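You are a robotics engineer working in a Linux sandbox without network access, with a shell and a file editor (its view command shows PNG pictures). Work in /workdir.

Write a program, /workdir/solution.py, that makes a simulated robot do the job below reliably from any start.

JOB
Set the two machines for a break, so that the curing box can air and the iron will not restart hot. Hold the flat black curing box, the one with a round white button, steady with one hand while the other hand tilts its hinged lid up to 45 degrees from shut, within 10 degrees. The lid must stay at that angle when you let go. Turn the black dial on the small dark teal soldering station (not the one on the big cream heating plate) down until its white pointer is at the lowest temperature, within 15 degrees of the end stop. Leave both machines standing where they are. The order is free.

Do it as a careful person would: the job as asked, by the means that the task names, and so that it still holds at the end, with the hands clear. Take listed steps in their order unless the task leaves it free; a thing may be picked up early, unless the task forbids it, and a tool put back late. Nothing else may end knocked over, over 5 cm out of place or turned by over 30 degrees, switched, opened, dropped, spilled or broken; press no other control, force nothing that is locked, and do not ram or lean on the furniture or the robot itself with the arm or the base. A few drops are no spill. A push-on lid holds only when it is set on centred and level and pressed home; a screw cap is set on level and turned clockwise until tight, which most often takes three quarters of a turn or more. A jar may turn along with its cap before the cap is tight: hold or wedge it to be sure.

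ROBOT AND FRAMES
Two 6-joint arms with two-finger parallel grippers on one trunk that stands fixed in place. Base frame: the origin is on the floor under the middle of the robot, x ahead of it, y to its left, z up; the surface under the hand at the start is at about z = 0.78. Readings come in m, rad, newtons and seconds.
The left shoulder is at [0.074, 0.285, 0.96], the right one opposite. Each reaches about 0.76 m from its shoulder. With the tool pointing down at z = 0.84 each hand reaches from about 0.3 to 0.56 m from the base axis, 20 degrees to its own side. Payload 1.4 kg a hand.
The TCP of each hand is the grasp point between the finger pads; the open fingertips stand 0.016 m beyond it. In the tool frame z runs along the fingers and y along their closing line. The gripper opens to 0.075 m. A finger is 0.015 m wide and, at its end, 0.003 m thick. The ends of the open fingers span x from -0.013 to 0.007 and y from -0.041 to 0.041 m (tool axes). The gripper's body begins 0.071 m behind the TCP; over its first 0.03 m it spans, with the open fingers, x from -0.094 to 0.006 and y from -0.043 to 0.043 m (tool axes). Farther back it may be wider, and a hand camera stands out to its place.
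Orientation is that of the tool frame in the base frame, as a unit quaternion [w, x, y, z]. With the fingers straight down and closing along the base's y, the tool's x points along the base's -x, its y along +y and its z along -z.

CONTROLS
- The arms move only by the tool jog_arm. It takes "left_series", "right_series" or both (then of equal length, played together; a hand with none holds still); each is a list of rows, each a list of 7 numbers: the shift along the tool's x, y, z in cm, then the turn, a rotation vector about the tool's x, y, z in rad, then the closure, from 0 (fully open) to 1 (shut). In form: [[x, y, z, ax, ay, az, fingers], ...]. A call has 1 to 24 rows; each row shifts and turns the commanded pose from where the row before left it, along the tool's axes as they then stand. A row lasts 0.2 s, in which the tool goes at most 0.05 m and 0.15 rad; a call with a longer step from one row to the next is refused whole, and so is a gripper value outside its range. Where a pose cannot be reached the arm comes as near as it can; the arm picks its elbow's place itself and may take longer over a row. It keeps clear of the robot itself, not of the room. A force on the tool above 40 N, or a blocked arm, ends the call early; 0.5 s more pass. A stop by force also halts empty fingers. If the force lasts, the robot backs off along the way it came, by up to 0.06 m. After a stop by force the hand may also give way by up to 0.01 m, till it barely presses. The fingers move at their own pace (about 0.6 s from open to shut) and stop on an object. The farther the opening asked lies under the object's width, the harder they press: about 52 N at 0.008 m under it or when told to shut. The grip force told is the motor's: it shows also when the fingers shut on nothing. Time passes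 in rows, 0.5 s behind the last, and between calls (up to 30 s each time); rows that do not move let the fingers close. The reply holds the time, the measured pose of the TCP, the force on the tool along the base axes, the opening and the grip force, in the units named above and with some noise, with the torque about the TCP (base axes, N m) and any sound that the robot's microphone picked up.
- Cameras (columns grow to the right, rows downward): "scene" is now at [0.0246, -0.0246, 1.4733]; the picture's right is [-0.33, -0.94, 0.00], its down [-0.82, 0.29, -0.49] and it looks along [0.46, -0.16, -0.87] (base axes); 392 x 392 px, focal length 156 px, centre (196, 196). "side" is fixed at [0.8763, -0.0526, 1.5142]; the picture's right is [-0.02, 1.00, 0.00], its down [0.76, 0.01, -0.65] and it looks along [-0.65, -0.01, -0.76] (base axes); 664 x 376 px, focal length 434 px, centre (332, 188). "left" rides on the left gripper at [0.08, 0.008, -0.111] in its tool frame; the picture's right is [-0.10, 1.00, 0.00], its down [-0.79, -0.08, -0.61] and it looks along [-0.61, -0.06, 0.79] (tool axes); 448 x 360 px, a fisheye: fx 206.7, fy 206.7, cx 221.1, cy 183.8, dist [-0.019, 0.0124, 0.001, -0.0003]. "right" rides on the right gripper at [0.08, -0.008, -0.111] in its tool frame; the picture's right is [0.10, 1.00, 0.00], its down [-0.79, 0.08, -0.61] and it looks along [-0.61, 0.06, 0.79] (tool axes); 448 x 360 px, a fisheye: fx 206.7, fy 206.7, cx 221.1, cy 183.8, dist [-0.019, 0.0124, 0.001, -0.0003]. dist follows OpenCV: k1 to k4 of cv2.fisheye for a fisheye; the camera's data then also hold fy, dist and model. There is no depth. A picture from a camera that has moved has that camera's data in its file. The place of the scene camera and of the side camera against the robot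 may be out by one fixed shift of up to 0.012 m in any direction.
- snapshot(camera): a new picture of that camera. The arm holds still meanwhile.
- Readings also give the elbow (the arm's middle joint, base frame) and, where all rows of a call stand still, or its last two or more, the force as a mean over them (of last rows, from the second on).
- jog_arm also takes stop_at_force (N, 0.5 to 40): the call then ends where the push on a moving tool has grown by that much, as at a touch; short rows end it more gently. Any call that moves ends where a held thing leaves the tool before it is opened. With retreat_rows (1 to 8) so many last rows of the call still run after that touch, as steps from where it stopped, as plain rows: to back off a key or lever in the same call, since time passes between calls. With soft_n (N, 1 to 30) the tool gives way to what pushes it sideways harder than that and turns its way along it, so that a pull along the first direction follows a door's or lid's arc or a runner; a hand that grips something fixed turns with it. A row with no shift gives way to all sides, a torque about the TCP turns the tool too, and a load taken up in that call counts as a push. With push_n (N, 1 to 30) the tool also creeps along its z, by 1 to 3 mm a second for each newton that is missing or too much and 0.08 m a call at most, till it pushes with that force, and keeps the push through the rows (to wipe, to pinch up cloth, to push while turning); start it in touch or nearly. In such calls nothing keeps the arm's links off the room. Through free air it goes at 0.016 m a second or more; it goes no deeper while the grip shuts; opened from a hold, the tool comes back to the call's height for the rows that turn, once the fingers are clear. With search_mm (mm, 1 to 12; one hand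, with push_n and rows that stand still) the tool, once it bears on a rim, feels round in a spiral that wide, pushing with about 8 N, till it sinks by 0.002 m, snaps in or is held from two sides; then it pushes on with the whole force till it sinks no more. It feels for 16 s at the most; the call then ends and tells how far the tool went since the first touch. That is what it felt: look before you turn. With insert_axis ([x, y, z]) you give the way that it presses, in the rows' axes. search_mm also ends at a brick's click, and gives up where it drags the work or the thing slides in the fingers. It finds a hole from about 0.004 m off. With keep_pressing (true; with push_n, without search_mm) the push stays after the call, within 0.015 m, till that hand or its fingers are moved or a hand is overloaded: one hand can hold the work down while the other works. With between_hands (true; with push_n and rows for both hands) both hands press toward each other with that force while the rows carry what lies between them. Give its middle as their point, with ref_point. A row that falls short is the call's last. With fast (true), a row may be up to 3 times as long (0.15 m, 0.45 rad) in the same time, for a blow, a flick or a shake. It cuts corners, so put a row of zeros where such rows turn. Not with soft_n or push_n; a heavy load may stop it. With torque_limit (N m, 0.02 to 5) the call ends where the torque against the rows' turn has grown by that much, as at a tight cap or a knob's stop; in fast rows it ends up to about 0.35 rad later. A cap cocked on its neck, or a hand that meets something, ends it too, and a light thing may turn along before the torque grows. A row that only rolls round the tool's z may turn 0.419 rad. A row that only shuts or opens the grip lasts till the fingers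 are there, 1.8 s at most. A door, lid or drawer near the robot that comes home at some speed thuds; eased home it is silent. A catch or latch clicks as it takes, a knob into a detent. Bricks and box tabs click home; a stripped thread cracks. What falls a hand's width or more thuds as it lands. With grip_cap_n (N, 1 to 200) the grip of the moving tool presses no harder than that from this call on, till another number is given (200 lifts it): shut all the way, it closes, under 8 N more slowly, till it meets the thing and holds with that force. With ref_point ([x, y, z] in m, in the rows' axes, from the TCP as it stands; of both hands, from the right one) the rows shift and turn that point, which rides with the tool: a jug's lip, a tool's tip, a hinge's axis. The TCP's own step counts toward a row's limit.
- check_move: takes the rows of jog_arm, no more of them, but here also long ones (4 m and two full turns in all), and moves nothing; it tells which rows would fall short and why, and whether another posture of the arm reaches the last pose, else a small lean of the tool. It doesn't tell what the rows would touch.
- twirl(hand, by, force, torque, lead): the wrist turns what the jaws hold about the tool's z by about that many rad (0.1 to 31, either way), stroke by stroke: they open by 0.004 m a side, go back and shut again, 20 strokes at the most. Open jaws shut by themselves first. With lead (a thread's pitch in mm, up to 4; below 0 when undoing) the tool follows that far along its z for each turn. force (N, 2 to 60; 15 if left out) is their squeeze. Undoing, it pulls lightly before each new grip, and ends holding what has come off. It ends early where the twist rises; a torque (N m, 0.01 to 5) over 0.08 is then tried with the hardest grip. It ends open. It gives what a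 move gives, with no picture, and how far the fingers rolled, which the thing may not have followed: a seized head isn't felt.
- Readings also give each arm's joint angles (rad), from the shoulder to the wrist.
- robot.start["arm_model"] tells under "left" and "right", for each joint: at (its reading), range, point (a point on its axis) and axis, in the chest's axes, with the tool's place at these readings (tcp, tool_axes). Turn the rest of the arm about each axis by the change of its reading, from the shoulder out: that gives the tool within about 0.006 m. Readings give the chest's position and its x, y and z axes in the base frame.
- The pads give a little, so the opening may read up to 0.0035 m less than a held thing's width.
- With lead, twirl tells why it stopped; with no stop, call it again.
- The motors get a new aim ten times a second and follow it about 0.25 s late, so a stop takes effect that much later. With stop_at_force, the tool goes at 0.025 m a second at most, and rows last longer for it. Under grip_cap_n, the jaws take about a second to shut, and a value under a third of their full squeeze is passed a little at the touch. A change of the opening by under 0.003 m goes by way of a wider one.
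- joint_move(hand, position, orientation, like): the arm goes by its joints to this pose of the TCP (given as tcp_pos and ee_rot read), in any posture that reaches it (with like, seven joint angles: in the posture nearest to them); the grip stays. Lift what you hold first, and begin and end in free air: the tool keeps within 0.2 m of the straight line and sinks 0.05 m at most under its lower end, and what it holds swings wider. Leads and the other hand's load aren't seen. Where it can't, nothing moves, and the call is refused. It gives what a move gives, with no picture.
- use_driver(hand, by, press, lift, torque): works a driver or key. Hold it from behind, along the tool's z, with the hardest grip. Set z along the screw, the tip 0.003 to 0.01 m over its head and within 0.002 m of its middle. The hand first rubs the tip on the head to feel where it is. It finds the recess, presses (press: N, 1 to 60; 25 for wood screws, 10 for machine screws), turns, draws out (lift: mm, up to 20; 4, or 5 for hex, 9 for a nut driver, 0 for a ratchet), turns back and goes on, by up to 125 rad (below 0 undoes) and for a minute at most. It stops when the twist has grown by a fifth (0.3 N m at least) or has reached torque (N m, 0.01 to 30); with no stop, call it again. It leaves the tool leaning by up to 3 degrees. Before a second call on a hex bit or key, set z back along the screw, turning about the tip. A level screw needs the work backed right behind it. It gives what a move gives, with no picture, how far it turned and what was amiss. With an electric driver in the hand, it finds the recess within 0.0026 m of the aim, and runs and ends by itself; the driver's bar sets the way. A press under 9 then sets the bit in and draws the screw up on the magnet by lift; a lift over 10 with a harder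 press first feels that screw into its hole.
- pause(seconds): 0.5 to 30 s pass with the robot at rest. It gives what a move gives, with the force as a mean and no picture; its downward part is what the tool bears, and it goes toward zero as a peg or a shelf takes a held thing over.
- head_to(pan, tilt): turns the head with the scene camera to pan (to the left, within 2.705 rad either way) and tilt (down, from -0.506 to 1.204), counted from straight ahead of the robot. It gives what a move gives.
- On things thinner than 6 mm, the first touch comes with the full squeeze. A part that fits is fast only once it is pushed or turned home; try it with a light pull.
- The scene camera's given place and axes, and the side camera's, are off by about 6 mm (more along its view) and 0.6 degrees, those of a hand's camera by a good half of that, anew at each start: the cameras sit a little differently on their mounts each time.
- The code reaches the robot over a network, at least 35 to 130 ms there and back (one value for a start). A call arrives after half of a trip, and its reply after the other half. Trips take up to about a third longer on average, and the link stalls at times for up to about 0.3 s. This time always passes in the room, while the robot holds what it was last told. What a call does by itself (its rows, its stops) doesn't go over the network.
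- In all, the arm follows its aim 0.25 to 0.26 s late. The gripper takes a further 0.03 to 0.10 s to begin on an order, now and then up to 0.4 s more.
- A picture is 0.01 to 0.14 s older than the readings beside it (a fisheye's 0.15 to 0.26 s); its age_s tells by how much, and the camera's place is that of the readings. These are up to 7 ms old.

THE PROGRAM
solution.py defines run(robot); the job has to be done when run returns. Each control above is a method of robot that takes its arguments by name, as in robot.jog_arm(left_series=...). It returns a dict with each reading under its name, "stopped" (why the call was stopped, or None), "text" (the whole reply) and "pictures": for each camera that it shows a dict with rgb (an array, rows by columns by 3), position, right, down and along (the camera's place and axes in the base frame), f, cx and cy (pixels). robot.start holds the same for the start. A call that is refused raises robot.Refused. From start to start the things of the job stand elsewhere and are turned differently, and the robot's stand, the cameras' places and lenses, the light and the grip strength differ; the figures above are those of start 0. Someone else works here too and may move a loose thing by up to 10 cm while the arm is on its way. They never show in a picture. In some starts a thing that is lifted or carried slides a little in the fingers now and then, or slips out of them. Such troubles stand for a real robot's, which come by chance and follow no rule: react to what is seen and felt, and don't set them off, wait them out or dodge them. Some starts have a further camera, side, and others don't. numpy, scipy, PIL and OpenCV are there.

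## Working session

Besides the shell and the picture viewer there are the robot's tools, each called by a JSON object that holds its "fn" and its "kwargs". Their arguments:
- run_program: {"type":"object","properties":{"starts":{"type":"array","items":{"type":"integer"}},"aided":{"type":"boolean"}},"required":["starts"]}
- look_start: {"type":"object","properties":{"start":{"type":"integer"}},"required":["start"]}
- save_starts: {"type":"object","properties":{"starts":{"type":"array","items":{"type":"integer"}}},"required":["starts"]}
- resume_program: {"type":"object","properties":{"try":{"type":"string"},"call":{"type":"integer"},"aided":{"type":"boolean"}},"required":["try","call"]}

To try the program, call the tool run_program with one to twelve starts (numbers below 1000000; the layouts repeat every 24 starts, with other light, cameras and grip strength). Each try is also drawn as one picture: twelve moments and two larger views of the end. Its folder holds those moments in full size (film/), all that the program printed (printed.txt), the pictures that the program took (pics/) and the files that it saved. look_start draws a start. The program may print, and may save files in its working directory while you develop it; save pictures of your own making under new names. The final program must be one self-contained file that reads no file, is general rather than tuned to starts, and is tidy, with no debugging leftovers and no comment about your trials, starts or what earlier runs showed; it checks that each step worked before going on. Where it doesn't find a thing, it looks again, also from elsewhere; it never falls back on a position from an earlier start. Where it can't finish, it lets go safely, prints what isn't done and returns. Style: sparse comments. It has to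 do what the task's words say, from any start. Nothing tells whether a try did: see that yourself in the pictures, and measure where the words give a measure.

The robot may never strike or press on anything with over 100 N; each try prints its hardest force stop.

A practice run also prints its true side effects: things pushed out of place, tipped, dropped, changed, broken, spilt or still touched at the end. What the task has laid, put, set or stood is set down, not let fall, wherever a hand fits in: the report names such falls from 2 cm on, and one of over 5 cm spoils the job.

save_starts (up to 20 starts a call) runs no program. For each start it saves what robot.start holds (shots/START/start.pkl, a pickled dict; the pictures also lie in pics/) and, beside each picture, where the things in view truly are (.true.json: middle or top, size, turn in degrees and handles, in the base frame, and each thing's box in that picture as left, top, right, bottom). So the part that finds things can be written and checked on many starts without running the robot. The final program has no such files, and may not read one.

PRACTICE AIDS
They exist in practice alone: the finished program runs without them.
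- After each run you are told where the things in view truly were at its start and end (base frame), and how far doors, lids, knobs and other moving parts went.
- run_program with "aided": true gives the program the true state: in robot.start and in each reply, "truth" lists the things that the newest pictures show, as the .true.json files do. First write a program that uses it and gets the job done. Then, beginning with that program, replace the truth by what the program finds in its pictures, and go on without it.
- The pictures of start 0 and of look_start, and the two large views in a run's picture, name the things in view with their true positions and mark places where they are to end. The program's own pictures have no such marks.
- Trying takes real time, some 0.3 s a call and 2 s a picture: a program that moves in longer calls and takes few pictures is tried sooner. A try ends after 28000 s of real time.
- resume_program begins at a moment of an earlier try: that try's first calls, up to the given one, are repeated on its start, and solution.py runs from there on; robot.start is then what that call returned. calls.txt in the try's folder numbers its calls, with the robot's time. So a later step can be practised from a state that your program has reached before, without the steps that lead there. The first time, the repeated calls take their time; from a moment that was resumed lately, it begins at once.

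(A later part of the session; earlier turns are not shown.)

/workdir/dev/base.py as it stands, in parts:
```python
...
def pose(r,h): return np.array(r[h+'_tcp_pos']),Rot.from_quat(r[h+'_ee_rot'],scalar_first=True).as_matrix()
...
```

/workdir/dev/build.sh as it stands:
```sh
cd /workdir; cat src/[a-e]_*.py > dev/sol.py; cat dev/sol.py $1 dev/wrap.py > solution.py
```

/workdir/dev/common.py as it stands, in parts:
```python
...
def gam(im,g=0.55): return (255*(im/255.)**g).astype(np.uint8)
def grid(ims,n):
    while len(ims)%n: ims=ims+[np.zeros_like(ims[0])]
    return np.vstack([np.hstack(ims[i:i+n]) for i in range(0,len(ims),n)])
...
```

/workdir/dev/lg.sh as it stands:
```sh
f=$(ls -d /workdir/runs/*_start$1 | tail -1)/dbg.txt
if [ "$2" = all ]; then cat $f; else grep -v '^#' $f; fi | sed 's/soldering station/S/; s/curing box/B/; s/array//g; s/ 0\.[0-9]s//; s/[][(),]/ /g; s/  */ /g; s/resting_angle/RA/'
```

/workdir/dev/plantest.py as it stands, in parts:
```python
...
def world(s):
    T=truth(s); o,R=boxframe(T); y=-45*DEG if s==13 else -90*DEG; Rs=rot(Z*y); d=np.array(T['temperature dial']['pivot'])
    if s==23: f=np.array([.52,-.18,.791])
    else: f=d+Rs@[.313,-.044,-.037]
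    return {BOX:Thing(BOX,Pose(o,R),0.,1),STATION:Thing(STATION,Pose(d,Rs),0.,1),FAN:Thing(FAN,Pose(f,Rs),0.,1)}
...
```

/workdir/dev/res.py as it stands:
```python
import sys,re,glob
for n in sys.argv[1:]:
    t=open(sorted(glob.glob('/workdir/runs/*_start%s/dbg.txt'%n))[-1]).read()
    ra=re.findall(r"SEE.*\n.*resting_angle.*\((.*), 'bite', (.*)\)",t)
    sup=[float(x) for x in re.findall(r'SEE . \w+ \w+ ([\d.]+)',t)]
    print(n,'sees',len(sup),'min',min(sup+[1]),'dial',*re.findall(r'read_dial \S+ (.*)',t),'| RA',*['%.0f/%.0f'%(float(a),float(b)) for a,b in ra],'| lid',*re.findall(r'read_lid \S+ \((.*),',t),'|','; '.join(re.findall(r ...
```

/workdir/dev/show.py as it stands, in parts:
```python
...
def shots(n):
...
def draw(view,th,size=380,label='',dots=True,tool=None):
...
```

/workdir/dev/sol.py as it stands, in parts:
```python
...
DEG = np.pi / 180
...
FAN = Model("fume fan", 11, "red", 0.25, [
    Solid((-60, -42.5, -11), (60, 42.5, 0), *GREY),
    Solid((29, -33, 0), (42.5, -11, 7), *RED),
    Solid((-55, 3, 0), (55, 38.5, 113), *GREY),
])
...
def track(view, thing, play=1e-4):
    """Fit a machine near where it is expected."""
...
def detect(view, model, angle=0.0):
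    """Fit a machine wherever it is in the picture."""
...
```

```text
truly, at the start (base frame, m): UV curing box middle [0.476, 0.004, 0.799], turned -144.0 degrees; curing box lid middle [0.489, 0.015, 0.819], turned to -0.0 degrees (shut 0.0, open 100.0); temperature dial middle [0.572, 0.14, 0.839], turned to 70.0 degrees (shut 0.0, open 240.0); small black phone middle [0.311, 0.087, 0.784], turned -86.0 degrees; soldering iron middle [0.271, 0.203, 0.795], turned -101.0 degrees; wide rubber offcut middle [0.34, 0.146, 0.785], turned 0.0 degrees; heating plate dial middle [0.305, -0.315, 0.836], turned to 0.0 degrees (shut 0.0, open 240.0); flat file middle [0.362, 0.148, 0.789], turned -83.0 degrees; curing box button middle [0.415, -0.019, 0.813], slid to -0.0 (shut 0.0, open 0.002); red precision screwdriver middle [0.398, 0.143, 0.793], turned -97.0 degrees; paper warranty label middle [0.413, 0.074, 0.783], its own corners [[0.397, 0.089, 0.784], [0.41, 0.052, 0.78], [0.429, 0.058, 0.781], [0.416, 0.096, 0.785]], 100% lying open; tin heat shield middle [0.342, 0.223, 0.788], turned -90.0 degrees; tweezers arm middle [0.362, 0.223, 0.793], turned to -0.0 degrees (shut 0.0, open 5.0); curved tweezers middle [0.363, 0.232, 0.792], turned -55.0 degrees; spare part pack middle [0.432, 0.095, 0.782], turned 0.0 degrees; small lithium cell middle [0.391, 0.219, 0.79], turned -140.0 degrees
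truly, at the end (base frame, m): UV curing box middle [0.477, 0.004, 0.799], turned -144.0 degrees; curing box lid middle [0.497, 0.003, 0.853], turned to 45.5 degrees (shut 0.0, open 100.0); temperature dial middle [0.572, 0.141, 0.839], turned to -0.0 degrees (shut 0.0, open 240.0); heating plate dial middle [0.305, -0.315, 0.836], turned to 0.0 degrees (shut 0.0, open 240.0); tweezers arm middle [0.362, 0.223, 0.793], turned to -0.0 degrees (shut 0.0, open 5.0); curved tweezers middle [0.363, 0.232, 0.792], turned -55.0 degrees; tin heat shield middle [0.342, 0.223, 0.788], turned -90.0 degrees; small lithium cell middle [0.391, 0.219, 0.79], turned -140.0 degrees; red soldering pad middle [0.322, 0.27, 0.785], turned -92.0 degrees; opened neckband module middle [0.428, 0.266, 0.791], turned -57.0 degrees; heating plate switch middle [0.308, -0.382, 0.827], turned to -12.0 degrees (shut -12.0, open 12.0); screen heating plate middle [0.4, -0.34, 0.806], turned -90.0 degrees; silicone work mat middle [0.365, 0.284, 0.784], turned -92.0 degrees; bent spring clip middle [0.405, 0.206, 0.788], turned -123.0 degrees; black pin middle [0.415, 0.244, 0.784], turned -135.0 degrees; blue wire sleeve middle [0.414, 0.229, 0.784], turned -55.0 degrees
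truly, parts that move: curing box lid turns from 0 (shut) to 100 (open) degrees: -0 at the start, -0 to 45.6 on the way, 45.5 at the end; temperature dial turns from 0 (shut) to 240 (open) degrees: 70 at the start, -0 to 70 on the way, -0 at the end; heating plate dial turns from 0 (shut) to 240 (open) degrees: 0 at the start, 0 to 0 on the way, 0 at the end; curing box button slides from 0 (shut) to 2 (open) mm: -0 at the start, -0 to -0 on the way, -0 at the end; tweezers arm turns from 0 (shut) to 5 (open) degrees: -0 at the start, -0 to -0 on the way, -0 at the end; fan rotor turns from 0 (shut) to 360 (open) degrees: -0 at the start, -0 to -0 on the way, -0 at the end; right mat lid turns from 0 (shut) to 130 (open) degrees: -0 at the start, -0 to -0 on the way, -0 at the end; middle mat lid turns from 0 (shut) to 130 (open) degrees: -0 at the start, -0 to -0 on the way, -0 at the end

start 72: the program ran to its end; ended at 150 s after 110 calls; force stops 0; side effects: none; picture: runs/025_start72/film.png
truly, at the start (base frame, m): UV curing box middle [0.544, -0.119, 0.799], turned -101.0 degrees; curing box lid middle [0.546, -0.101, 0.819], turned to -0.0 degrees (shut 0.0, open 100.0); temperature dial middle [0.614, 0.033, 0.839], turned to 70.0 degrees (shut 0.0, open 240.0); soldering iron middle [0.321, 0.103, 0.795], turned -101.0 degrees; small black phone middle [0.361, -0.013, 0.784], turned -86.0 degrees; wide rubber offcut middle [0.39, 0.046, 0.785], turned 0.0 degrees; heating plate dial middle [0.355, -0.415, 0.836], turned to 0.0 degrees (shut 0.0, open 240.0); flat file middle [0.412, 0.048, 0.789], turned -83.0 degrees; tin heat shield middle [0.392, 0.123, 0.788], turned -90.0 degrees; tweezers arm middle [0.411, 0.123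, 0.793], turned to -0.0 degrees (shut 0.0, open 5.0); curved tweezers middle [0.413, 0.132, 0.792], turned -55.0 degrees; curing box button middle [0.514, -0.177, 0.815], slid to -0.0 (shut 0.0, open 0.002); red precision screwdriver middle [0.448, 0.043, 0.793], turned -97.0 degrees; red soldering pad middle [0.372, 0.17, 0.785], turned -92.0 degrees; key flex strip middle [0.408, 0.153, 0.788], turned -42.0 degrees; paper warranty label middle [0.443, -0.008, 0.781], its own corners [[0.424, 0.003, 0.78], [0.445, -0.03, 0.78], [0.462, -0.02, 0.78], [0.441, 0.014, 0.78]], 100% lying open
truly, at the end (base frame, m): UV curing box middle [0.545, -0.119, 0.799], turned -102.0 degrees; curing box lid middle [0.562, -0.104, 0.853], turned to 46.8 degrees (shut 0.0, open 100.0); temperature dial middle [0.614, 0.033, 0.839], turned to 4.8 degrees (shut 0.0, open 240.0); blue phone mainboard middle [0.325, 0.22, 0.79], turned -73.0 degrees; heating plate dial middle [0.355, -0.415, 0.836], turned to 0.0 degrees (shut 0.0, open 240.0); scorched rubber block middle [0.409, 0.295, 0.787], turned 0.0 degrees; red soldering pad middle [0.372, 0.17, 0.785], turned -92.0 degrees; long rubber block middle [0.417, 0.325, 0.787], turned 0.0 degrees; silicone work mat middle [0.414, 0.184, 0.784], turned -92.0 degrees; earpiece speaker middle [0.457, 0.206, 0.789], turned -66.0 degrees; white earbud middle [0.47, 0.219, 0.791], turned -102.0 degrees; key flex strip middle [0.408, 0.153, 0.788], turned -42.0 degrees; earbud cell middle [0.475, 0.254, 0.785], turned -101.0 degrees; taped sensor middle [0.475, 0.242, 0.785], turned -94.0 degrees; charging board middle [0.353, 0.364, 0.781], turned -28.0 degrees; plastic pry stick middle [0.477, 0.193, 0.79], turned -28.0 degrees
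truly, parts that move: curing box lid turns from 0 (shut) to 100 (open) degrees: -0 at the start, -0 to 46.9 on the way, 46.8 at the end; temperature dial turns from 0 (shut) to 240 (open) degrees: 70 at the start, 4.8 to 70 on the way, 4.8 at the end; heating plate dial turns from 0 (shut) to 240 (open) degrees: 0 at the start, 0 to 0 on the way, 0 at the end; tweezers arm turns from 0 (shut) to 5 (open) degrees: -0 at the start, -0 to -0 on the way, -0 at the end; curing box button slides from 0 (shut) to 2 (open) mm: -0 at the start, -0 to -0 on the way, -0 at the end; soldering station switch turns from -12 (shut) to 12 (open) degrees: -12 at the start, -12 to -12 on the way, -12 at the end; right mat lid turns from 0 (shut) to 130 (open) degrees: -0 at the start, -0 to -0 on the way, -0 at the end; middle mat lid turns from 0 (shut) to 130 (open) degrees: -0 at the start, -0 to -0 on the way, -0 at the end

start 73: the program ran to its end; ended at 145 s after 111 calls; force stops 0; side effects: none; picture: runs/025_start73/film.png
truly, at the start (base frame, m): UV curing box middle [0.541, -0.117, 0.799], turned -103.0 degrees; curing box lid middle [0.544, -0.1, 0.819], turned to -0.0 degrees (shut 0.0, open 100.0); temperature dial middle [0.614, 0.033, 0.839], turned to 70.0 degrees (shut 0.0, open 240.0); soldering iron middle [0.321, 0.103, 0.795], turned -101.0 degrees; heating plate dial middle [0.355, -0.415, 0.836], turned to 0.0 degrees (shut 0.0, open 240.0); small black phone middle [0.361, -0.013, 0.784], turned -86.0 degrees; wide rubber offcut middle [0.39, 0.046, 0.785], turned 0.0 degrees; flat file middle [0.412, 0.048, 0.789], turned -83.0 degrees; tin heat shield middle [0.392, 0.123, 0.788], turned -90.0 degrees; tweezers arm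 middle [0.411, 0.123, 0.793], turned to -0.0 degrees (shut 0.0, open 5.0); curved tweezers middle [0.413, 0.132, 0.792], turned -55.0 degrees; red soldering pad middle [0.372, 0.17, 0.785], turned -92.0 degrees; red precision screwdriver middle [0.448, 0.043, 0.793], turned -97.0 degrees; small lithium cell middle [0.441, 0.119, 0.79], turned -140.0 degrees; blue phone mainboard middle [0.325, 0.22, 0.79], turned -73.0 degrees; heating plate switch middle [0.357, -0.482, 0.827], turned to -12.0 degrees (shut -12.0, open 12.0)
truly, at the end (base frame, m): UV curing box middle [0.541, -0.117, 0.799], turned -103.0 degrees; curing box lid middle [0.559, -0.103, 0.853], turned to 46.7 degrees (shut 0.0, open 100.0); temperature dial middle [0.614, 0.033, 0.839], turned to 5.7 degrees (shut 0.0, open 240.0); blue phone mainboard middle [0.325, 0.22, 0.79], turned -73.0 degrees; scorched rubber block middle [0.409, 0.295, 0.787], turned 0.0 degrees; red soldering pad middle [0.372, 0.17, 0.785], turned -92.0 degrees; heating plate dial middle [0.355, -0.415, 0.836], turned to 0.0 degrees (shut 0.0, open 240.0); long rubber block middle [0.417, 0.325, 0.787], turned 0.0 degrees; silicone work mat middle [0.414, 0.184, 0.784], turned -92.0 degrees; white earbud middle [0.47, 0.219, 0.791], turned -102.0 degrees; charging board middle [0.353, 0.364, 0.781], turned -28.0 degrees; plastic pry stick middle [0.477, 0.193, 0.79], turned -28.0 degrees; tweezers arm middle [0.411, 0.123, 0.793], turned to -0.0 degrees (shut 0.0, open 5.0); tin heat shield middle [0.392, 0.123, 0.788], turned -90.0 degrees; curved tweezers middle [0.413, 0.132, 0.792], turned -55.0 degrees; curing box button middle [0.509, -0.174, 0.815], slid to -0.0 (shut 0.0, open 0.002)
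truly, parts that move: curing box lid turns from 0 (shut) to 100 (open) degrees: -0 at the start, -0 to 46.9 on the way, 46.7 at the end; temperature dial turns from 0 (shut) to 240 (open) degrees: 70 at the start, 5.7 to 70 on the way, 5.7 at the end; heating plate dial turns from 0 (shut) to 240 (open) degrees: 0 at the start, 0 to 0 on the way, 0 at the end; tweezers arm turns from 0 (shut) to 5 (open) degrees: -0 at the start, -0 to -0 on the way, -0 at the end; heating plate switch turns from -12 (shut) to 12 (open) degrees: -12 at the start, -12 to -12 on the way, -12 at the end; curing box button slides from 0 (shut) to 2 (open) mm: -0 at the start, -0 to -0 on the way, -0 at the end; soldering station switch turns from -12 (shut) to 12 (open) degrees: -12 at the start, -12 to -12 on the way, -12 at the end; right mat lid turns from 0 (shut) to 130 (open) degrees: -0 at the start, -0 to -0 on the way, -0 at the end

start 75: the program ran to its end; ended at 155 s after 119 calls; force stops 0; side effects: none; picture: runs/025_start75/film.png
truly, at the start (base frame, m): UV curing box middle [0.557, -0.047, 0.799], turned 1.0 degrees; curing box lid middle [0.541, -0.049, 0.82], turned to -0.0 degrees (shut 0.0, open 100.0); temperature dial middle [0.614, 0.083, 0.839], turned to 70.0 degrees (shut 0.0, open 240.0); heating plate dial middle [0.355, -0.365, 0.836], turned to 0.0 degrees (shut 0.0, open 240.0); charging board middle [0.353, 0.414, 0.781], turned -28.0 degrees; white supply lead middle [0.401, 0.53, 0.844]; blue phone mainboard middle [0.325, 0.27, 0.79], turned -73.0 degrees; scorched rubber block middle [0.409, 0.345, 0.787], turned 0.0 degrees; long rubber block middle [0.417, 0.375, 0.787], turned 0.0 degrees; tan supply lead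 middle [0.415, 0.528, 0.845]; heating plate switch middle [0.358, -0.432, 0.827], turned to -12.0 degrees (shut -12.0, open 12.0); loudspeaker module middle [0.396, 0.446, 0.785], turned -28.0 degrees; copper heat spreader middle [0.388, 0.457, 0.78], turned -12.0 degrees; red supply lead middle [0.388, 0.54, 0.832]; beige supply lead middle [0.409, 0.538, 0.84]; phone back cover middle [0.398, 0.469, 0.784], turned -121.0 degrees
truly, at the end (base frame, m): UV curing box middle [0.557, -0.047, 0.799], turned 1.0 degrees; curing box lid middle [0.542, -0.035, 0.853], turned to 44.2 degrees (shut 0.0, open 100.0); temperature dial middle [0.614, 0.083, 0.839], turned to 0.0 degrees (shut 0.0, open 240.0); heating plate dial middle [0.355, -0.365, 0.836], turned to 0.0 degrees (shut 0.0, open 240.0); blue phone mainboard middle [0.325, 0.27, 0.79], turned -73.0 degrees; red soldering pad middle [0.372, 0.22, 0.785], turned -92.0 degrees; tweezers arm middle [0.411, 0.173, 0.793], turned to -0.0 degrees (shut 0.0, open 5.0); silicone work mat middle [0.414, 0.234, 0.784], turned -92.0 degrees; tin heat shield middle [0.392, 0.173, 0.788], turned -90.0 degrees; curved tweezers middle [0.413, 0.182, 0.792], turned -55.0 degrees; heating plate switch middle [0.358, -0.432, 0.827], turned to -12.0 degrees (shut -12.0, open 12.0); white earbud middle [0.47, 0.269, 0.791], turned -102.0 degrees; scorched rubber block middle [0.409, 0.345, 0.787], turned 0.0 degrees; soldering iron middle [0.321, 0.153, 0.795], turned -101.0 degrees; opened neckband module middle [0.478, 0.216, 0.791], turned -57.0 degrees; small lithium cell middle [0.441, 0.169, 0.79], turned -140.0 degrees
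truly, parts that move: curing box lid turns from 0 (shut) to 100 (open) degrees: -0 at the start, -0 to 44.3 on the way, 44.2 at the end; temperature dial turns from 0 (shut) to 240 (open) degrees: 70 at the start, -0 to 70 on the way, 0 at the end; heating plate dial turns from 0 (shut) to 240 (open) degrees: 0 at the start, 0 to 0 on the way, 0 at the end; heating plate switch turns from -12 (shut) to 12 (open) degrees: -12 at the start, -12 to -12 on the way, -12 at the end; tweezers arm turns from 0 (shut) to 5 (open) degrees: -0 at the start, -0 to -0 on the way, -0 at the end; soldering station switch turns from -12 (shut) to 12 (open) degrees: -12 at the start, -12 to -12 on the way, -12 at the end; right mat lid turns from 0 (shut) to 130 (open) degrees: -0 at the start, -0 to -0 on the way, -0 at the end; curing box button slides from 0 (shut) to 2 (open) mm: -0 at the start, -0 to -0 on the way, -0 at the end

start 76: the program ran to its end; ended at 272 s after 199 calls; force stops 0; side effects: none; picture: runs/025_start76/film.png
truly, at the start (base frame, m): UV curing box middle [0.526, -0.085, 0.799], turned 13.0 degrees; curing box lid middle [0.509, -0.09, 0.819], turned to -0.0 degrees (shut 0.0, open 100.0); temperature dial middle [0.614, 0.083, 0.839], turned to 70.0 degrees (shut 0.0, open 240.0); soldering iron middle [0.321, 0.153, 0.795], turned -101.0 degrees; small black phone middle [0.361, 0.037, 0.784], turned -86.0 degrees; wide rubber offcut middle [0.39, 0.096, 0.785], turned 0.0 degrees; flat file middle [0.412, 0.098, 0.789], turned -83.0 degrees; tin heat shield middle [0.392, 0.173, 0.788], turned -90.0 degrees; tweezers arm middle [0.411, 0.173, 0.793], turned to -0.0 degrees (shut 0.0, open 5.0); curved tweezers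 middle [0.413, 0.182, 0.792], turned -55.0 degrees; red precision screwdriver middle [0.448, 0.093, 0.793], turned -97.0 degrees; red soldering pad middle [0.372, 0.22, 0.785], turned -92.0 degrees; heating plate dial middle [0.355, -0.365, 0.836], turned to 0.0 degrees (shut 0.0, open 240.0); key flex strip middle [0.408, 0.203, 0.788], turned -42.0 degrees; small lithium cell middle [0.441, 0.169, 0.79], turned -140.0 degrees; blue phone mainboard middle [0.325, 0.27, 0.79], turned -73.0 degrees
truly, at the end (base frame, m): UV curing box middle [0.526, -0.084, 0.799], turned 12.0 degrees; curing box lid middle [0.506, -0.077, 0.85], turned to 42.3 degrees (shut 0.0, open 100.0); temperature dial middle [0.614, 0.083, 0.839], turned to 10.3 degrees (shut 0.0, open 240.0); heating plate dial middle [0.355, -0.365, 0.836], turned to 0.0 degrees (shut 0.0, open 240.0); blue phone mainboard middle [0.325, 0.27, 0.79], turned -73.0 degrees; red soldering pad middle [0.372, 0.22, 0.785], turned -92.0 degrees; key flex strip middle [0.408, 0.203, 0.788], turned -42.0 degrees; silicone work mat middle [0.415, 0.234, 0.784], turned -92.0 degrees; tweezers arm middle [0.411, 0.173, 0.793], turned to -0.0 degrees (shut 0.0, open 5.0); tin heat shield middle [0.392, 0.173, 0.788], turned -90.0 degrees; curved tweezers middle [0.413, 0.182, 0.792], turned -55.0 degrees; earpiece speaker middle [0.457, 0.256, 0.789], turned -66.0 degrees; scorched rubber block middle [0.409, 0.345, 0.787], turned 0.0 degrees; soldering iron middle [0.321, 0.153, 0.795], turned -101.0 degrees; white earbud middle [0.47, 0.269, 0.791], turned -102.0 degrees; opened neckband module middle [0.478, 0.216, 0.791], turned -57.0 degrees
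truly, parts that move: curing box lid turns from 0 (shut) to 100 (open) degrees: -0 at the start, -0 to 42.4 on the way, 42.3 at the end; temperature dial turns from 0 (shut) to 240 (open) degrees: 70 at the start, 10.3 to 70 on the way, 10.3 at the end; tweezers arm turns from 0 (shut) to 5 (open) degrees: -0 at the start, -0 to -0 on the way, -0 at the end; heating plate dial turns from 0 (shut) to 240 (open) degrees: 0 at the start, 0 to 0 on the way, 0 at the end; soldering station switch turns from -12 (shut) to 12 (open) degrees: -12 at the start, -12 to -12 on the way, -12 at the end; right mat lid turns from 0 (shut) to 130 (open) degrees: -0 at the start, -0 to -0 on the way, -0 at the end; middle mat lid turns from 0 (shut) to 130 (open) degrees: -0 at the start, -0 to -0 on the way, -0 at the end; left mat lid turns from 0 (shut) to 130 (open) degrees: -0 at the start, -0 to -0 on the way, -0 at the end

start 77: the program ran to its end; ended at 144 s after 111 calls; force stops 0; side effects: none; picture: runs/025_start77/film.png
truly, at the start (base frame, m): UV curing box middle [0.536, -0.058, 0.799], turned -171.0 degrees; curing box lid middle [0.553, -0.054, 0.819], turned to -0.0 degrees (shut 0.0, open 100.0); temperature dial middle [0.614, 0.083, 0.839], turned to 70.0 degrees (shut 0.0, open 240.0); soldering iron middle [0.321, 0.153, 0.795], turned -101.0 degrees; small black phone middle [0.361, 0.037, 0.784], turned -86.0 degrees; wide rubber offcut middle [0.39, 0.096, 0.785], turned 0.0 degrees; heating plate dial middle [0.355, -0.365, 0.836], turned to 0.0 degrees (shut 0.0, open 240.0); flat file middle [0.412, 0.098, 0.789], turned -83.0 degrees; tin heat shield middle [0.392, 0.173, 0.788], turned -90.0 degrees; tweezers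 arm middle [0.411, 0.173, 0.793], turned to -0.0 degrees (shut 0.0, open 5.0); paper warranty label middle [0.451, -0.026, 0.812], its own corners [[0.462, -0.045, 0.814], [0.46, -0.006, 0.812], [0.44, -0.007, 0.81], [0.442, -0.046, 0.812]], 100% lying open; curved tweezers middle [0.413, 0.182, 0.792], turned -55.0 degrees; red precision screwdriver middle [0.448, 0.093, 0.793], turned -97.0 degrees; curing box button middle [0.471, -0.049, 0.814], slid to -0.0 (shut 0.0, open 0.002); red soldering pad middle [0.372, 0.22, 0.785], turned -92.0 degrees; small lithium cell middle [0.441, 0.169, 0.79], turned -140.0 degrees
truly, at the end (base frame, m): UV curing box middle [0.536, -0.058, 0.799], turned -172.0 degrees; curing box lid middle [0.555, -0.07, 0.854], turned to 48.5 degrees (shut 0.0, open 100.0); temperature dial middle [0.615, 0.083, 0.839], turned to -0.0 degrees (shut 0.0, open 240.0); heating plate dial middle [0.355, -0.365, 0.836], turned to 0.0 degrees (shut 0.0, open 240.0); blue phone mainboard middle [0.325, 0.27, 0.79], turned -73.0 degrees; red soldering pad middle [0.372, 0.22, 0.785], turned -92.0 degrees; tweezers arm middle [0.411, 0.173, 0.793], turned to -0.0 degrees (shut 0.0, open 5.0); tin heat shield middle [0.392, 0.173, 0.788], turned -90.0 degrees; curved tweezers middle [0.413, 0.182, 0.792], turned -55.0 degrees; silicone work mat middle [0.415, 0.234, 0.784], turned -92.0 degrees; heating plate switch middle [0.357, -0.432, 0.827], turned to -12.0 degrees (shut -12.0, open 12.0); soldering iron middle [0.321, 0.153, 0.795], turned -101.0 degrees; white earbud middle [0.47, 0.269, 0.791], turned -102.0 degrees; small lithium cell middle [0.441, 0.169, 0.79], turned -140.0 degrees; opened neckband module middle [0.478, 0.216, 0.791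], turned -57.0 degrees; scorched rubber block middle [0.409, 0.345, 0.787], turned 0.0 degrees
truly, parts that move: curing box lid turns from 0 (shut) to 100 (open) degrees: -0 at the start, -0 to 48.6 on the way, 48.5 at the end; temperature dial turns from 0 (shut) to 240 (open) degrees: 70 at the start, -0 to 70 on the way, -0 at the end; heating plate dial turns from 0 (shut) to 240 (open) degrees: 0 at the start, 0 to 0 on the way, 0 at the end; tweezers arm turns from 0 (shut) to 5 (open) degrees: -0 at the start, -0 to -0 on the way, -0 at the end; curing box button slides from 0 (shut) to 2 (open) mm: -0 at the start, -0 to -0 on the way, -0 at the end; fan rotor turns from 0 (shut) to 360 (open) degrees: -0 at the start, -0 to -0 on the way, -0 at the end; heating plate switch turns from -12 (shut) to 12 (open) degrees: -12 at the start, -12 to -12 on the way, -12 at the end; soldering station switch turns from -12 (shut) to 12 (open) degrees: -12 at the start, -12 to -12 on the way, -12 at the end
```

```bash
cd /workdir && cmp solution.py dev/keep/v025.py && ls runs/025_start68 && head -c 600 runs/025_start68/calls.txt; for s in 64 68 70 76; do echo; echo == $s; ls runs/025_start$s/pics | grep png | sed 's/.png//; s/_left/l/; s/_right/r/' | tr '\n' ' '; done; ls runs/025_start69/film
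```

```text
calls.txt
film
film.png
pics
printed.txt
solution.py
1 2.4 s jog_arm
2 3.6 s jog_arm
3 4.7 s pause
4 4.8 s snapshot
5 6.0 s jog_arm
6 7.1 s pause
7 7.2 s snapshot
8 8.5 s jog_arm
9 9.7 s pause
10 9.8 s snapshot
11 11.0 s jog_arm
12 12.1 s pause
13 12.4 s snapshot
14 14.1 s jog_arm
15 15.2 s pause
16 15.3 s snapshot
17 16.4 s pause
18 16.5 s snapshot
19 22.7 s check_move
20 24.1 s jog_arm
21 24.3 s check_move
22 25.7 s jog_arm
23 26.0 s check_move
24 28.6 s jog_arm
25 29.4 s jog_arm
26 30.5 s pause
27 30.6 s snapshot
28 31.8 s check_move
29 33.4 s jog_arm
30 34.5 s pause
31 34.6 s snapshot
32 36.0 s jog_arm
33 37.1 s pause
34 37.2 s snapshot
35 3
== 64
000l 000r 000_scene 000_side 004l 008l 011r 015r 019l 021r 032l 037l 040l 044l 047l 062l 067l 071l 074l 089l 097r 104r 108r 111r 118l 122l 125l 128l 132l 135l 138l 142l 158r 
== 68
000l 000r 000_scene 000_side 004l 008l 011r 015r 018l 020r 031l 036l 039l 044l 047l 062l 071r 078r 082r 093l 100r 109r 116r 125l 132r 140r 147r 154l 160r 168r 175r 178r 181r 188l 191l 195l 198l 201l 204l 207l 223r 
== 70
000l 000r 000_scene 000_side 004l 008l 011r 015r 018l 020r 031l 036l 039l 042l 048l 051l 063l 070r 079l 084l 087l 090l 105l 114l 124r 127r 130r 138l 141l 144l 147l 151l 154l 157l 161l 176l 
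== 76
000l 000r 000_scene 000_side 004l 008l 011r 015r 018l 020r 031l 036l 039l 042l 048l 053l 066l 073r 082l 090l 098l 104r 113l 120l 124l 127l 130l 133l 139l 142l 150l 157r 165l 172l 176l 180l 187r 191r 194r 197r 200r 204r 207r 210r 225l 00_0s.png
01_12s.png
02_28s.png
03_39s.png
04_53s.png
05_64s.png
06_83s.png
07_93s.png
08_107s.png
09_119s.png
10_135s.png
11_146s.png
```

View /workdir/runs/025_start69/film.png

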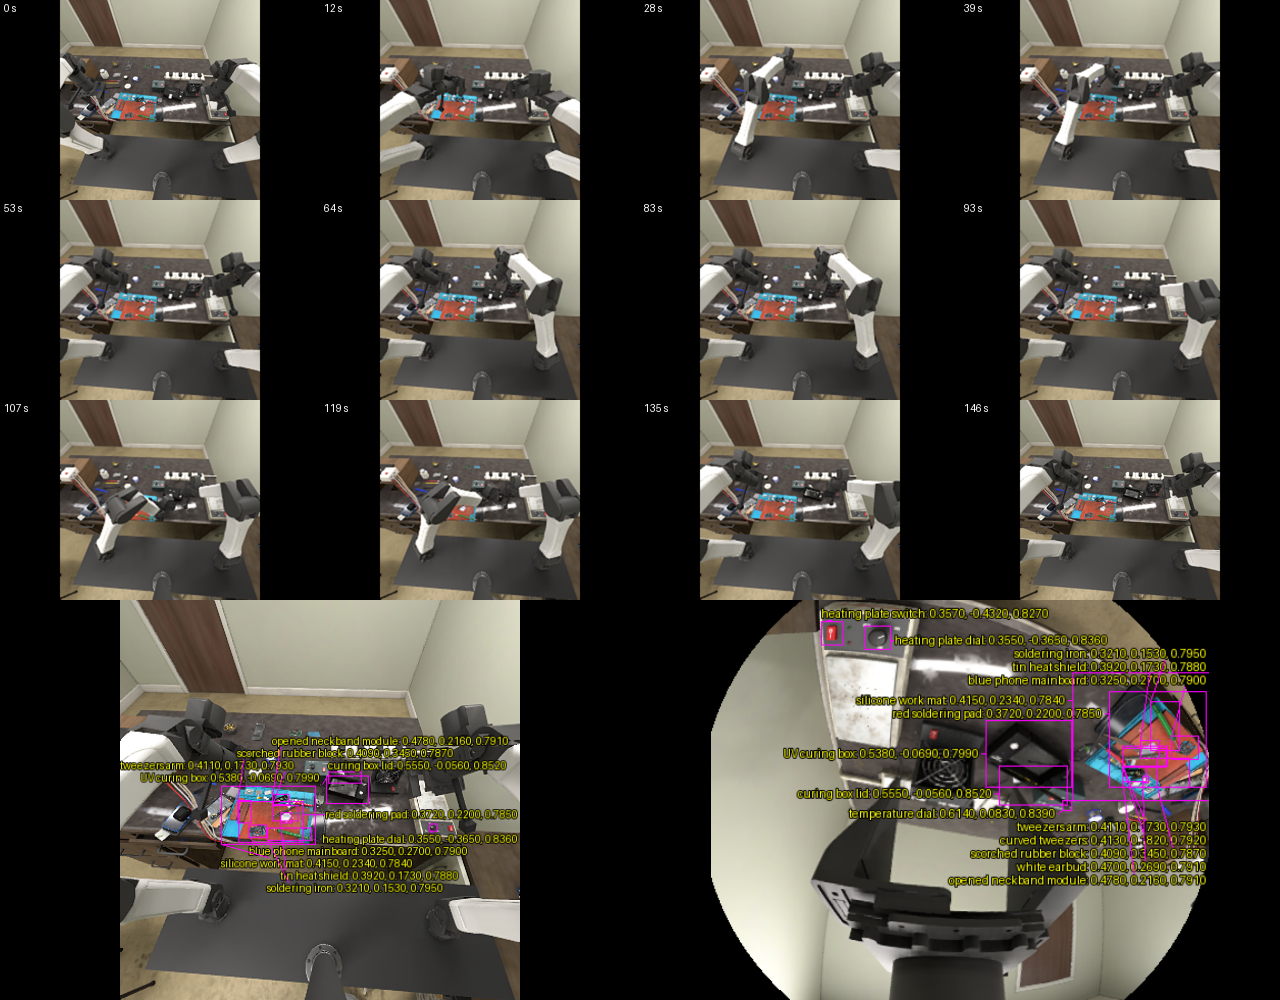

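```bash
cd /workdir/dev && bash build.sh && cd /workdir/dev && python - <<'E'
from show import *
f=sorted(glob.glob('/workdir/runs/025_start69/pics/*t.png')); print([x.split('/')[-1][:5] for x in f[-13:]])
cv2.imwrite('out/a.png',grid([gam(cv2.imread(x)[:300,40:420],.6) for x in (f[-12],f[-5],f[-3],f[-1])],4))
E
```

```text
['074_r', '077_r', '081_r', '088_l', '091_l', '095_l', '098_l', '102_l', '105_l', '109_l', '112_l', '115_l', '132_r']
```

View /workdir/dev/out/a.png

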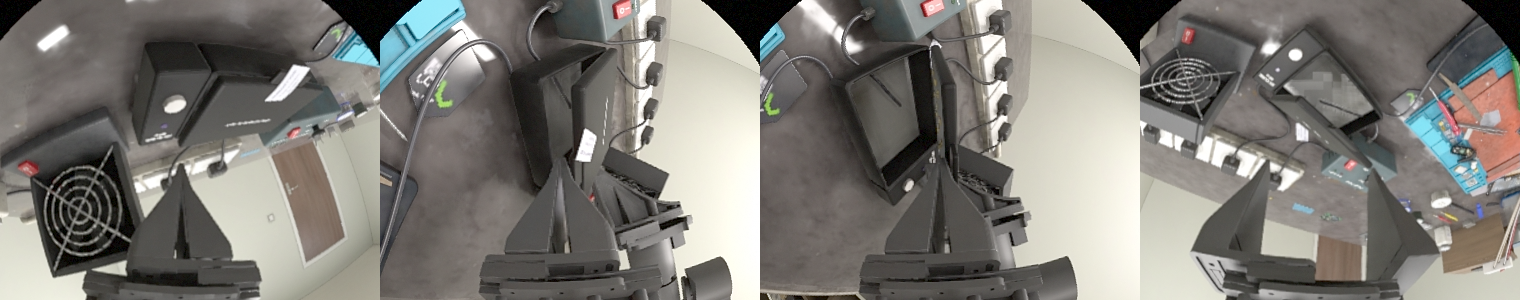

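{"fn": "run_program", "kwargs": {"starts": [68,70,76], "aided": true}}

```text
start 68: the program ran to its end; ended at 227 s after 150 calls; force stops 0; side effects: none; picture: runs/026_start68/film.png
truly, at the start (base frame, m): UV curing box middle [0.489, -0.021, 0.799], turned -115.0 degrees; curing box lid middle [0.496, -0.004, 0.819], turned to -0.0 degrees (shut 0.0, open 100.0); temperature dial middle [0.564, 0.133, 0.839], turned to 70.0 degrees (shut 0.0, open 240.0); heating plate dial middle [0.305, -0.315, 0.836], turned to 0.0 degrees (shut 0.0, open 240.0); wide rubber offcut middle [0.34, 0.146, 0.785], turned 0.0 degrees; soldering iron middle [0.271, 0.203, 0.795], turned -101.0 degrees; small black phone middle [0.311, 0.087, 0.784], turned -86.0 degrees; flat file middle [0.362, 0.148, 0.789], turned -83.0 degrees; red precision screwdriver middle [0.398, 0.143, 0.793], turned -97.0 degrees; tweezers arm middle [0.362, 0.223, 0.793], turned to -0.0 degrees (shut 0.0, open 5.0); tin heat shield middle [0.342, 0.223, 0.788], turned -90.0 degrees; curved tweezers middle [0.363, 0.232, 0.792], turned -55.0 degrees; heating plate switch middle [0.308, -0.382, 0.827], turned to -12.0 degrees (shut -12.0, open 12.0); screen heating plate middle [0.4, -0.34, 0.806], turned -90.0 degrees; small lithium cell middle [0.391, 0.219, 0.79], turned -140.0 degrees; paper warranty label middle [0.409, 0.069, 0.781], its own corners [[0.389, 0.079, 0.78], [0.414, 0.048, 0.78], [0.429, 0.06, 0.78], [0.404, 0.091, 0.78]], 100% lying open
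truly, at the end (base frame, m): UV curing box middle [0.489, -0.02, 0.799], turned -114.0 degrees; curing box lid middle [0.509, -0.01, 0.853], turned to 46.1 degrees (shut 0.0, open 100.0); temperature dial middle [0.563, 0.132, 0.839], turned to 0.6 degrees (shut 0.0, open 240.0); heating plate dial middle [0.305, -0.315, 0.836], turned to 0.0 degrees (shut 0.0, open 240.0); tweezers arm middle [0.362, 0.223, 0.793], turned to -0.0 degrees (shut 0.0, open 5.0); curved tweezers middle [0.363, 0.232, 0.792], turned -55.0 degrees; tin heat shield middle [0.342, 0.223, 0.788], turned -90.0 degrees; small lithium cell middle [0.391, 0.219, 0.79], turned -140.0 degrees; opened neckband module middle [0.428, 0.266, 0.791], turned -57.0 degrees; red soldering pad middle [0.322, 0.27, 0.785], turned -92.0 degrees; heating plate switch middle [0.308, -0.382, 0.827], turned to -12.0 degrees (shut -12.0, open 12.0); screen heating plate middle [0.4, -0.34, 0.806], turned -90.0 degrees; silicone work mat middle [0.365, 0.284, 0.784], turned -92.0 degrees; plastic pry stick middle [0.427, 0.293, 0.79], turned -28.0 degrees; white earbud middle [0.42, 0.319, 0.791], turned -102.0 degrees; charging port middle [0.414, 0.202, 0.785], turned -124.0 degrees
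truly, parts that move: curing box lid turns from 0 (shut) to 100 (open) degrees: -0 at the start, -0 to 46.2 on the way, 46.1 at the end; temperature dial turns from 0 (shut) to 240 (open) degrees: 70 at the start, 0.6 to 70 on the way, 0.6 at the end; heating plate dial turns from 0 (shut) to 240 (open) degrees: 0 at the start, 0 to 0 on the way, 0 at the end; tweezers arm turns from 0 (shut) to 5 (open) degrees: -0 at the start, -0 to -0 on the way, -0 at the end; heating plate switch turns from -12 (shut) to 12 (open) degrees: -12 at the start, -12 to -12 on the way, -12 at the end; fan rotor turns from 0 (shut) to 360 (open) degrees: -0 at the start, -0 to 0.2 on the way, 0.2 at the end; curing box button slides from 0 (shut) to 2 (open) mm: -0 at the start, -0 to -0 on the way, -0 at the end; right mat lid turns from 0 (shut) to 130 (open) degrees: -0 at the start, -0 to -0 on the way, -0 at the end

start 70: the program ran to its end; ended at 158 s after 114 calls; force stops 0; side effects: none; picture: runs/026_start70/film.png
truly, at the start (base frame, m): UV curing box middle [0.553, -0.069, 0.799], turned -64.0 degrees; curing box lid middle [0.545, -0.054, 0.819], turned to -0.0 degrees (shut 0.0, open 100.0); temperature dial middle [0.614, 0.083, 0.839], turned to 70.0 degrees (shut 0.0, open 240.0); heating plate dial middle [0.355, -0.365, 0.836], turned to 0.0 degrees (shut 0.0, open 240.0); charging board middle [0.353, 0.414, 0.781], turned -28.0 degrees; white supply lead middle [0.401, 0.53, 0.844]; tan supply lead middle [0.415, 0.528, 0.845]; red supply lead middle [0.388, 0.54, 0.832]; beige supply lead middle [0.409, 0.538, 0.84]; loudspeaker module middle [0.396, 0.446, 0.785], turned -28.0 degrees; copper heat spreader middle [0.388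, 0.457, 0.78], turned -12.0 degrees; long rubber block middle [0.417, 0.375, 0.787], turned 0.0 degrees; scorched rubber block middle [0.409, 0.345, 0.787], turned 0.0 degrees; blue phone mainboard middle [0.325, 0.27, 0.79], turned -73.0 degrees; phone back cover middle [0.398, 0.469, 0.784], turned -121.0 degrees; earbud case lid middle [0.368, 0.566, 0.823], turned to -0.0 degrees (shut 0.0, open 105.0)
truly, at the end (base frame, m): UV curing box middle [0.554, -0.069, 0.799], turned -64.0 degrees; curing box lid middle [0.557, -0.048, 0.852], turned to 44.2 degrees (shut 0.0, open 100.0); temperature dial middle [0.614, 0.083, 0.839], turned to 2.1 degrees (shut 0.0, open 240.0); heating plate dial middle [0.355, -0.365, 0.836], turned to 0.0 degrees (shut 0.0, open 240.0); blue phone mainboard middle [0.325, 0.27, 0.79], turned -73.0 degrees; red soldering pad middle [0.372, 0.22, 0.785], turned -92.0 degrees; key flex strip middle [0.408, 0.203, 0.788], turned -42.0 degrees; tweezers arm middle [0.411, 0.173, 0.793], turned to -0.0 degrees (shut 0.0, open 5.0); silicone work mat middle [0.415, 0.234, 0.784], turned -92.0 degrees; tin heat shield middle [0.392, 0.173, 0.788], turned -90.0 degrees; curved tweezers middle [0.413, 0.182, 0.792], turned -55.0 degrees; earpiece speaker middle [0.457, 0.256, 0.789], turned -66.0 degrees; soldering iron middle [0.321, 0.153, 0.795], turned -101.0 degrees; scorched rubber block middle [0.409, 0.345, 0.787], turned 0.0 degrees; white earbud middle [0.47, 0.269, 0.791], turned -102.0 degrees; opened neckband module middle [0.478, 0.216, 0.791], turned -57.0 degrees
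truly, parts that move: curing box lid turns from 0 (shut) to 100 (open) degrees: -0 at the start, -0 to 44.4 on the way, 44.2 at the end; temperature dial turns from 0 (shut) to 240 (open) degrees: 70 at the start, 2.1 to 70 on the way, 2.1 at the end; heating plate dial turns from 0 (shut) to 240 (open) degrees: 0 at the start, 0 to 0 on the way, 0 at the end; earbud case lid turns from 0 (shut) to 105 (open) degrees: -0 at the start, -0 to -0 on the way, -0 at the end; tweezers arm turns from 0 (shut) to 5 (open) degrees: -0 at the start, -0 to -0 on the way, -0 at the end; soldering station switch turns from -12 (shut) to 12 (open) degrees: -12 at the start, -12 to -12 on the way, -12 at the end; right mat lid turns from 0 (shut) to 130 (open) degrees: -0 at the start, -0 to -0 on the way, -0 at the end; middle mat lid turns from 0 (shut) to 130 (open) degrees: -0 at the start, -0 to -0 on the way, -0 at the end

start 76: the program ran to its end; ended at 230 s after 167 calls; force stops 0; side effects: none; picture: runs/026_start76/film.png
truly, at the start (base frame, m): UV curing box middle [0.526, -0.085, 0.799], turned 13.0 degrees; curing box lid middle [0.509, -0.09, 0.819], turned to -0.0 degrees (shut 0.0, open 100.0); temperature dial middle [0.614, 0.083, 0.839], turned to 70.0 degrees (shut 0.0, open 240.0); soldering iron middle [0.321, 0.153, 0.795], turned -101.0 degrees; small black phone middle [0.361, 0.037, 0.784], turned -86.0 degrees; wide rubber offcut middle [0.39, 0.096, 0.785], turned 0.0 degrees; flat file middle [0.412, 0.098, 0.789], turned -83.0 degrees; tin heat shield middle [0.392, 0.173, 0.788], turned -90.0 degrees; tweezers arm middle [0.411, 0.173, 0.793], turned to -0.0 degrees (shut 0.0, open 5.0); curved tweezers middle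 [0.413, 0.182, 0.792], turned -55.0 degrees; red precision screwdriver middle [0.448, 0.093, 0.793], turned -97.0 degrees; red soldering pad middle [0.372, 0.22, 0.785], turned -92.0 degrees; heating plate dial middle [0.355, -0.365, 0.836], turned to 0.0 degrees (shut 0.0, open 240.0); key flex strip middle [0.408, 0.203, 0.788], turned -42.0 degrees; small lithium cell middle [0.441, 0.169, 0.79], turned -140.0 degrees; blue phone mainboard middle [0.325, 0.27, 0.79], turned -73.0 degrees
truly, at the end (base frame, m): UV curing box middle [0.526, -0.085, 0.799], turned 13.0 degrees; curing box lid middle [0.506, -0.077, 0.851], turned to 43.5 degrees (shut 0.0, open 100.0); temperature dial middle [0.612, 0.083, 0.839], turned to 4.1 degrees (shut 0.0, open 240.0); heating plate dial middle [0.355, -0.365, 0.836], turned to 0.0 degrees (shut 0.0, open 240.0); blue phone mainboard middle [0.325, 0.27, 0.79], turned -73.0 degrees; red soldering pad middle [0.372, 0.22, 0.785], turned -92.0 degrees; key flex strip middle [0.408, 0.203, 0.788], turned -42.0 degrees; silicone work mat middle [0.415, 0.234, 0.784], turned -92.0 degrees; tweezers arm middle [0.411, 0.173, 0.793], turned to -0.0 degrees (shut 0.0, open 5.0); tin heat shield middle [0.392, 0.173, 0.788], turned -90.0 degrees; curved tweezers middle [0.413, 0.182, 0.792], turned -55.0 degrees; earpiece speaker middle [0.457, 0.256, 0.789], turned -66.0 degrees; scorched rubber block middle [0.409, 0.345, 0.787], turned 0.0 degrees; soldering iron middle [0.321, 0.153, 0.795], turned -101.0 degrees; white earbud middle [0.47, 0.269, 0.791], turned -102.0 degrees; opened neckband module middle [0.478, 0.216, 0.791], turned -57.0 degrees
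truly, parts that move: curing box lid turns from 0 (shut) to 100 (open) degrees: -0 at the start, -0 to 43.5 on the way, 43.5 at the end; temperature dial turns from 0 (shut) to 240 (open) degrees: 70 at the start, 4.1 to 70 on the way, 4.1 at the end; tweezers arm turns from 0 (shut) to 5 (open) degrees: -0 at the start, -0 to -0 on the way, -0 at the end; heating plate dial turns from 0 (shut) to 240 (open) degrees: 0 at the start, 0 to 0 on the way, 0 at the end; soldering station switch turns from -12 (shut) to 12 (open) degrees: -12 at the start, -12 to -12 on the way, -12 at the end; right mat lid turns from 0 (shut) to 130 (open) degrees: -0 at the start, -0 to -0 on the way, -0 at the end; middle mat lid turns from 0 (shut) to 130 (open) degrees: -0 at the start, -0 to -0 on the way, -0 at the end; left mat lid turns from 0 (shut) to 130 (open) degrees: -0 at the start, -0 to -0 on the way, -0 at the end
```

```bash
cd /workdir && cp dev/keep/v025.py solution.py && cd dev && python res.py 68 70 76; for s in 68 76; do echo == $s; bash lg.sh $s all | grep -v "staging" | grep -B5 "SETBACK" | cut -c1-125; bash lg.sh $s | grep plan_lid; done
```

```text
68 sees 23 min 0.4 dial 72.0 -6.0 | RA -6/10 13/11 35/16 42/18 45/16 | lid 1.0 1.8 46.4 | something holds the right hand back
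70 sees 18 min 0.45 dial 71.0 6.0 | RA -4/10 13/10 31/10 44/10 | lid -0.1 44.8 | 
76 sees 30 min 0.44 dial 70.0 8.0 | RA -7/9 14/12 34/14 44/16 30/10 46/10 | lid 0.1 37.6 44.5 | 
== 68
#70 t=97.2 r n=3 0.471 -0.09 0.835 err 4.6 3.4 13.2 0.4 -1.9 0.2 F 0.2 0.8 2.5 w 0.0 
#71 t=98.0 r n=1 0.47 -0.09 0.831 err 6.6 5.3 14. 1.6 -2.4 0.4 F -2.5 -1.2 4.8 w 0.0 
#72 t=98.8 r n=1 0.464 -0.098 0.824 err 13.3 12.1 20.3 2.1 -4.1 1.2 F 1.1 1.1 5.1 w 0.0 
 #74 SEE r B 0.63 0.492 -0.022 0.811 d 0.1 -1.7 -1. -0.2 -0.1 -0.1 ang 0.0 tcp 56.8 15.1 22.7 
#75 t=101.1 r n=1 0.461 -0.102 0.823 err 16.6 15.9 21.2 2.6 -4.6 1.4 F 1.8 3.0 5.4 w 0.0 
SETBACK something holds the right hand back
 plan_lid 11.4s 'right' 2.789 0.464 0.803 0.065 0.01 1.381 0.919 1.444 -0.006 
 plan_lid 11.5s 'right' 3.092 0.678 0.072 0.066 0.01 1.733 0.92 -1.456 0.002 
== 76
 plan_lid 10.4s 'left' -1.284 0.748 0.155 0.066 0.029 0.259 0.933 1.56 -0.009 
 plan_lid 11.7s 'left' -1.171 0.749 -0.812 0.066 0.029 0.247 0.921 1.56 -0.01 
```

```bash
cd /workdir/dev && bash lg.sh 68 | grep "inspect\|fume" | cut -c1-130 | head -7; python - <<'E'
from show import *
from plantest import world
W=world(20); print({m.name:(t.pose.p,round(t.pose.yaw/DEG)) for m,t in W.items()})
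ims=[]
for d in shots(68):
    if 'view' in d and (d['k'] in (16,18) or 55<d['k']<68):
        t=detect(d['view'],FAN); u=track(d['view'],W[FAN]); print(d['k'],d['hand'],t and (t.pose.p,round(t.pose.yaw/DEG),round(t.support,2)),u.pose.p,round(u.support,2))
        ims.append(draw(d['view'],t or u,label='%d'%d['k']))
cv2.imwrite('out/a.png',grid(ims[:4],4))
E
```

```text
 detect 'fume fan' 0.501 -0.191 0.756 -96 0.64 
 detect 'fume fan' 0.526 -0.173 0.774 -89 0.67 
 inspect 1.0s 'curi' 0.479 -0.012 -122 0.63 'sold' 0.568 0.138 -96 0.77 'fume' 0.538 -0.16 -88 0.67 
 inspect 'curi' 0.475 -0.012 -122 0.61 'sold' 0.564 0.139 -97 0.68 'fume' 0.531 -0.157 -89 0.67 
 inspect 'curi' 0.494 -0.014 -114 0.62 'sold' 0.561 0.137 -88 0.61 'fume' 0.571 -0.149 -80 0.67 
 detect 'fume fan' 0.256 -0.296 0.804 -5 0.67 
 detect 'fume fan' 0.521 -0.179 0.781 -87 0.72 
{'curing box': (array([ 0.489, -0.021,  0.814]), -115), 'soldering station': (array([0.564, 0.133, 0.828]), -90), 'fume fan': (array([ 0.52 , -0.18 ,  0.791]), -90)}
16 left (array([ 0.501, -0.191,  0.756]), -96, np.float64(0.64)) [ 0.501 -0.191  0.756] 0.65
18 right (array([ 0.526, -0.173,  0.774]), -89, np.float64(0.67)) [ 0.526 -0.173  0.774] 0.68
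60 right (array([ 0.521, -0.177,  0.785]), -90, np.float64(0.56)) [ 0.521 -0.177  0.785] 0.56
66 right (array([ 0.525, -0.182,  0.785]), -90, np.float64(0.7)) [ 0.525 -0.182  0.785] 0.7
```

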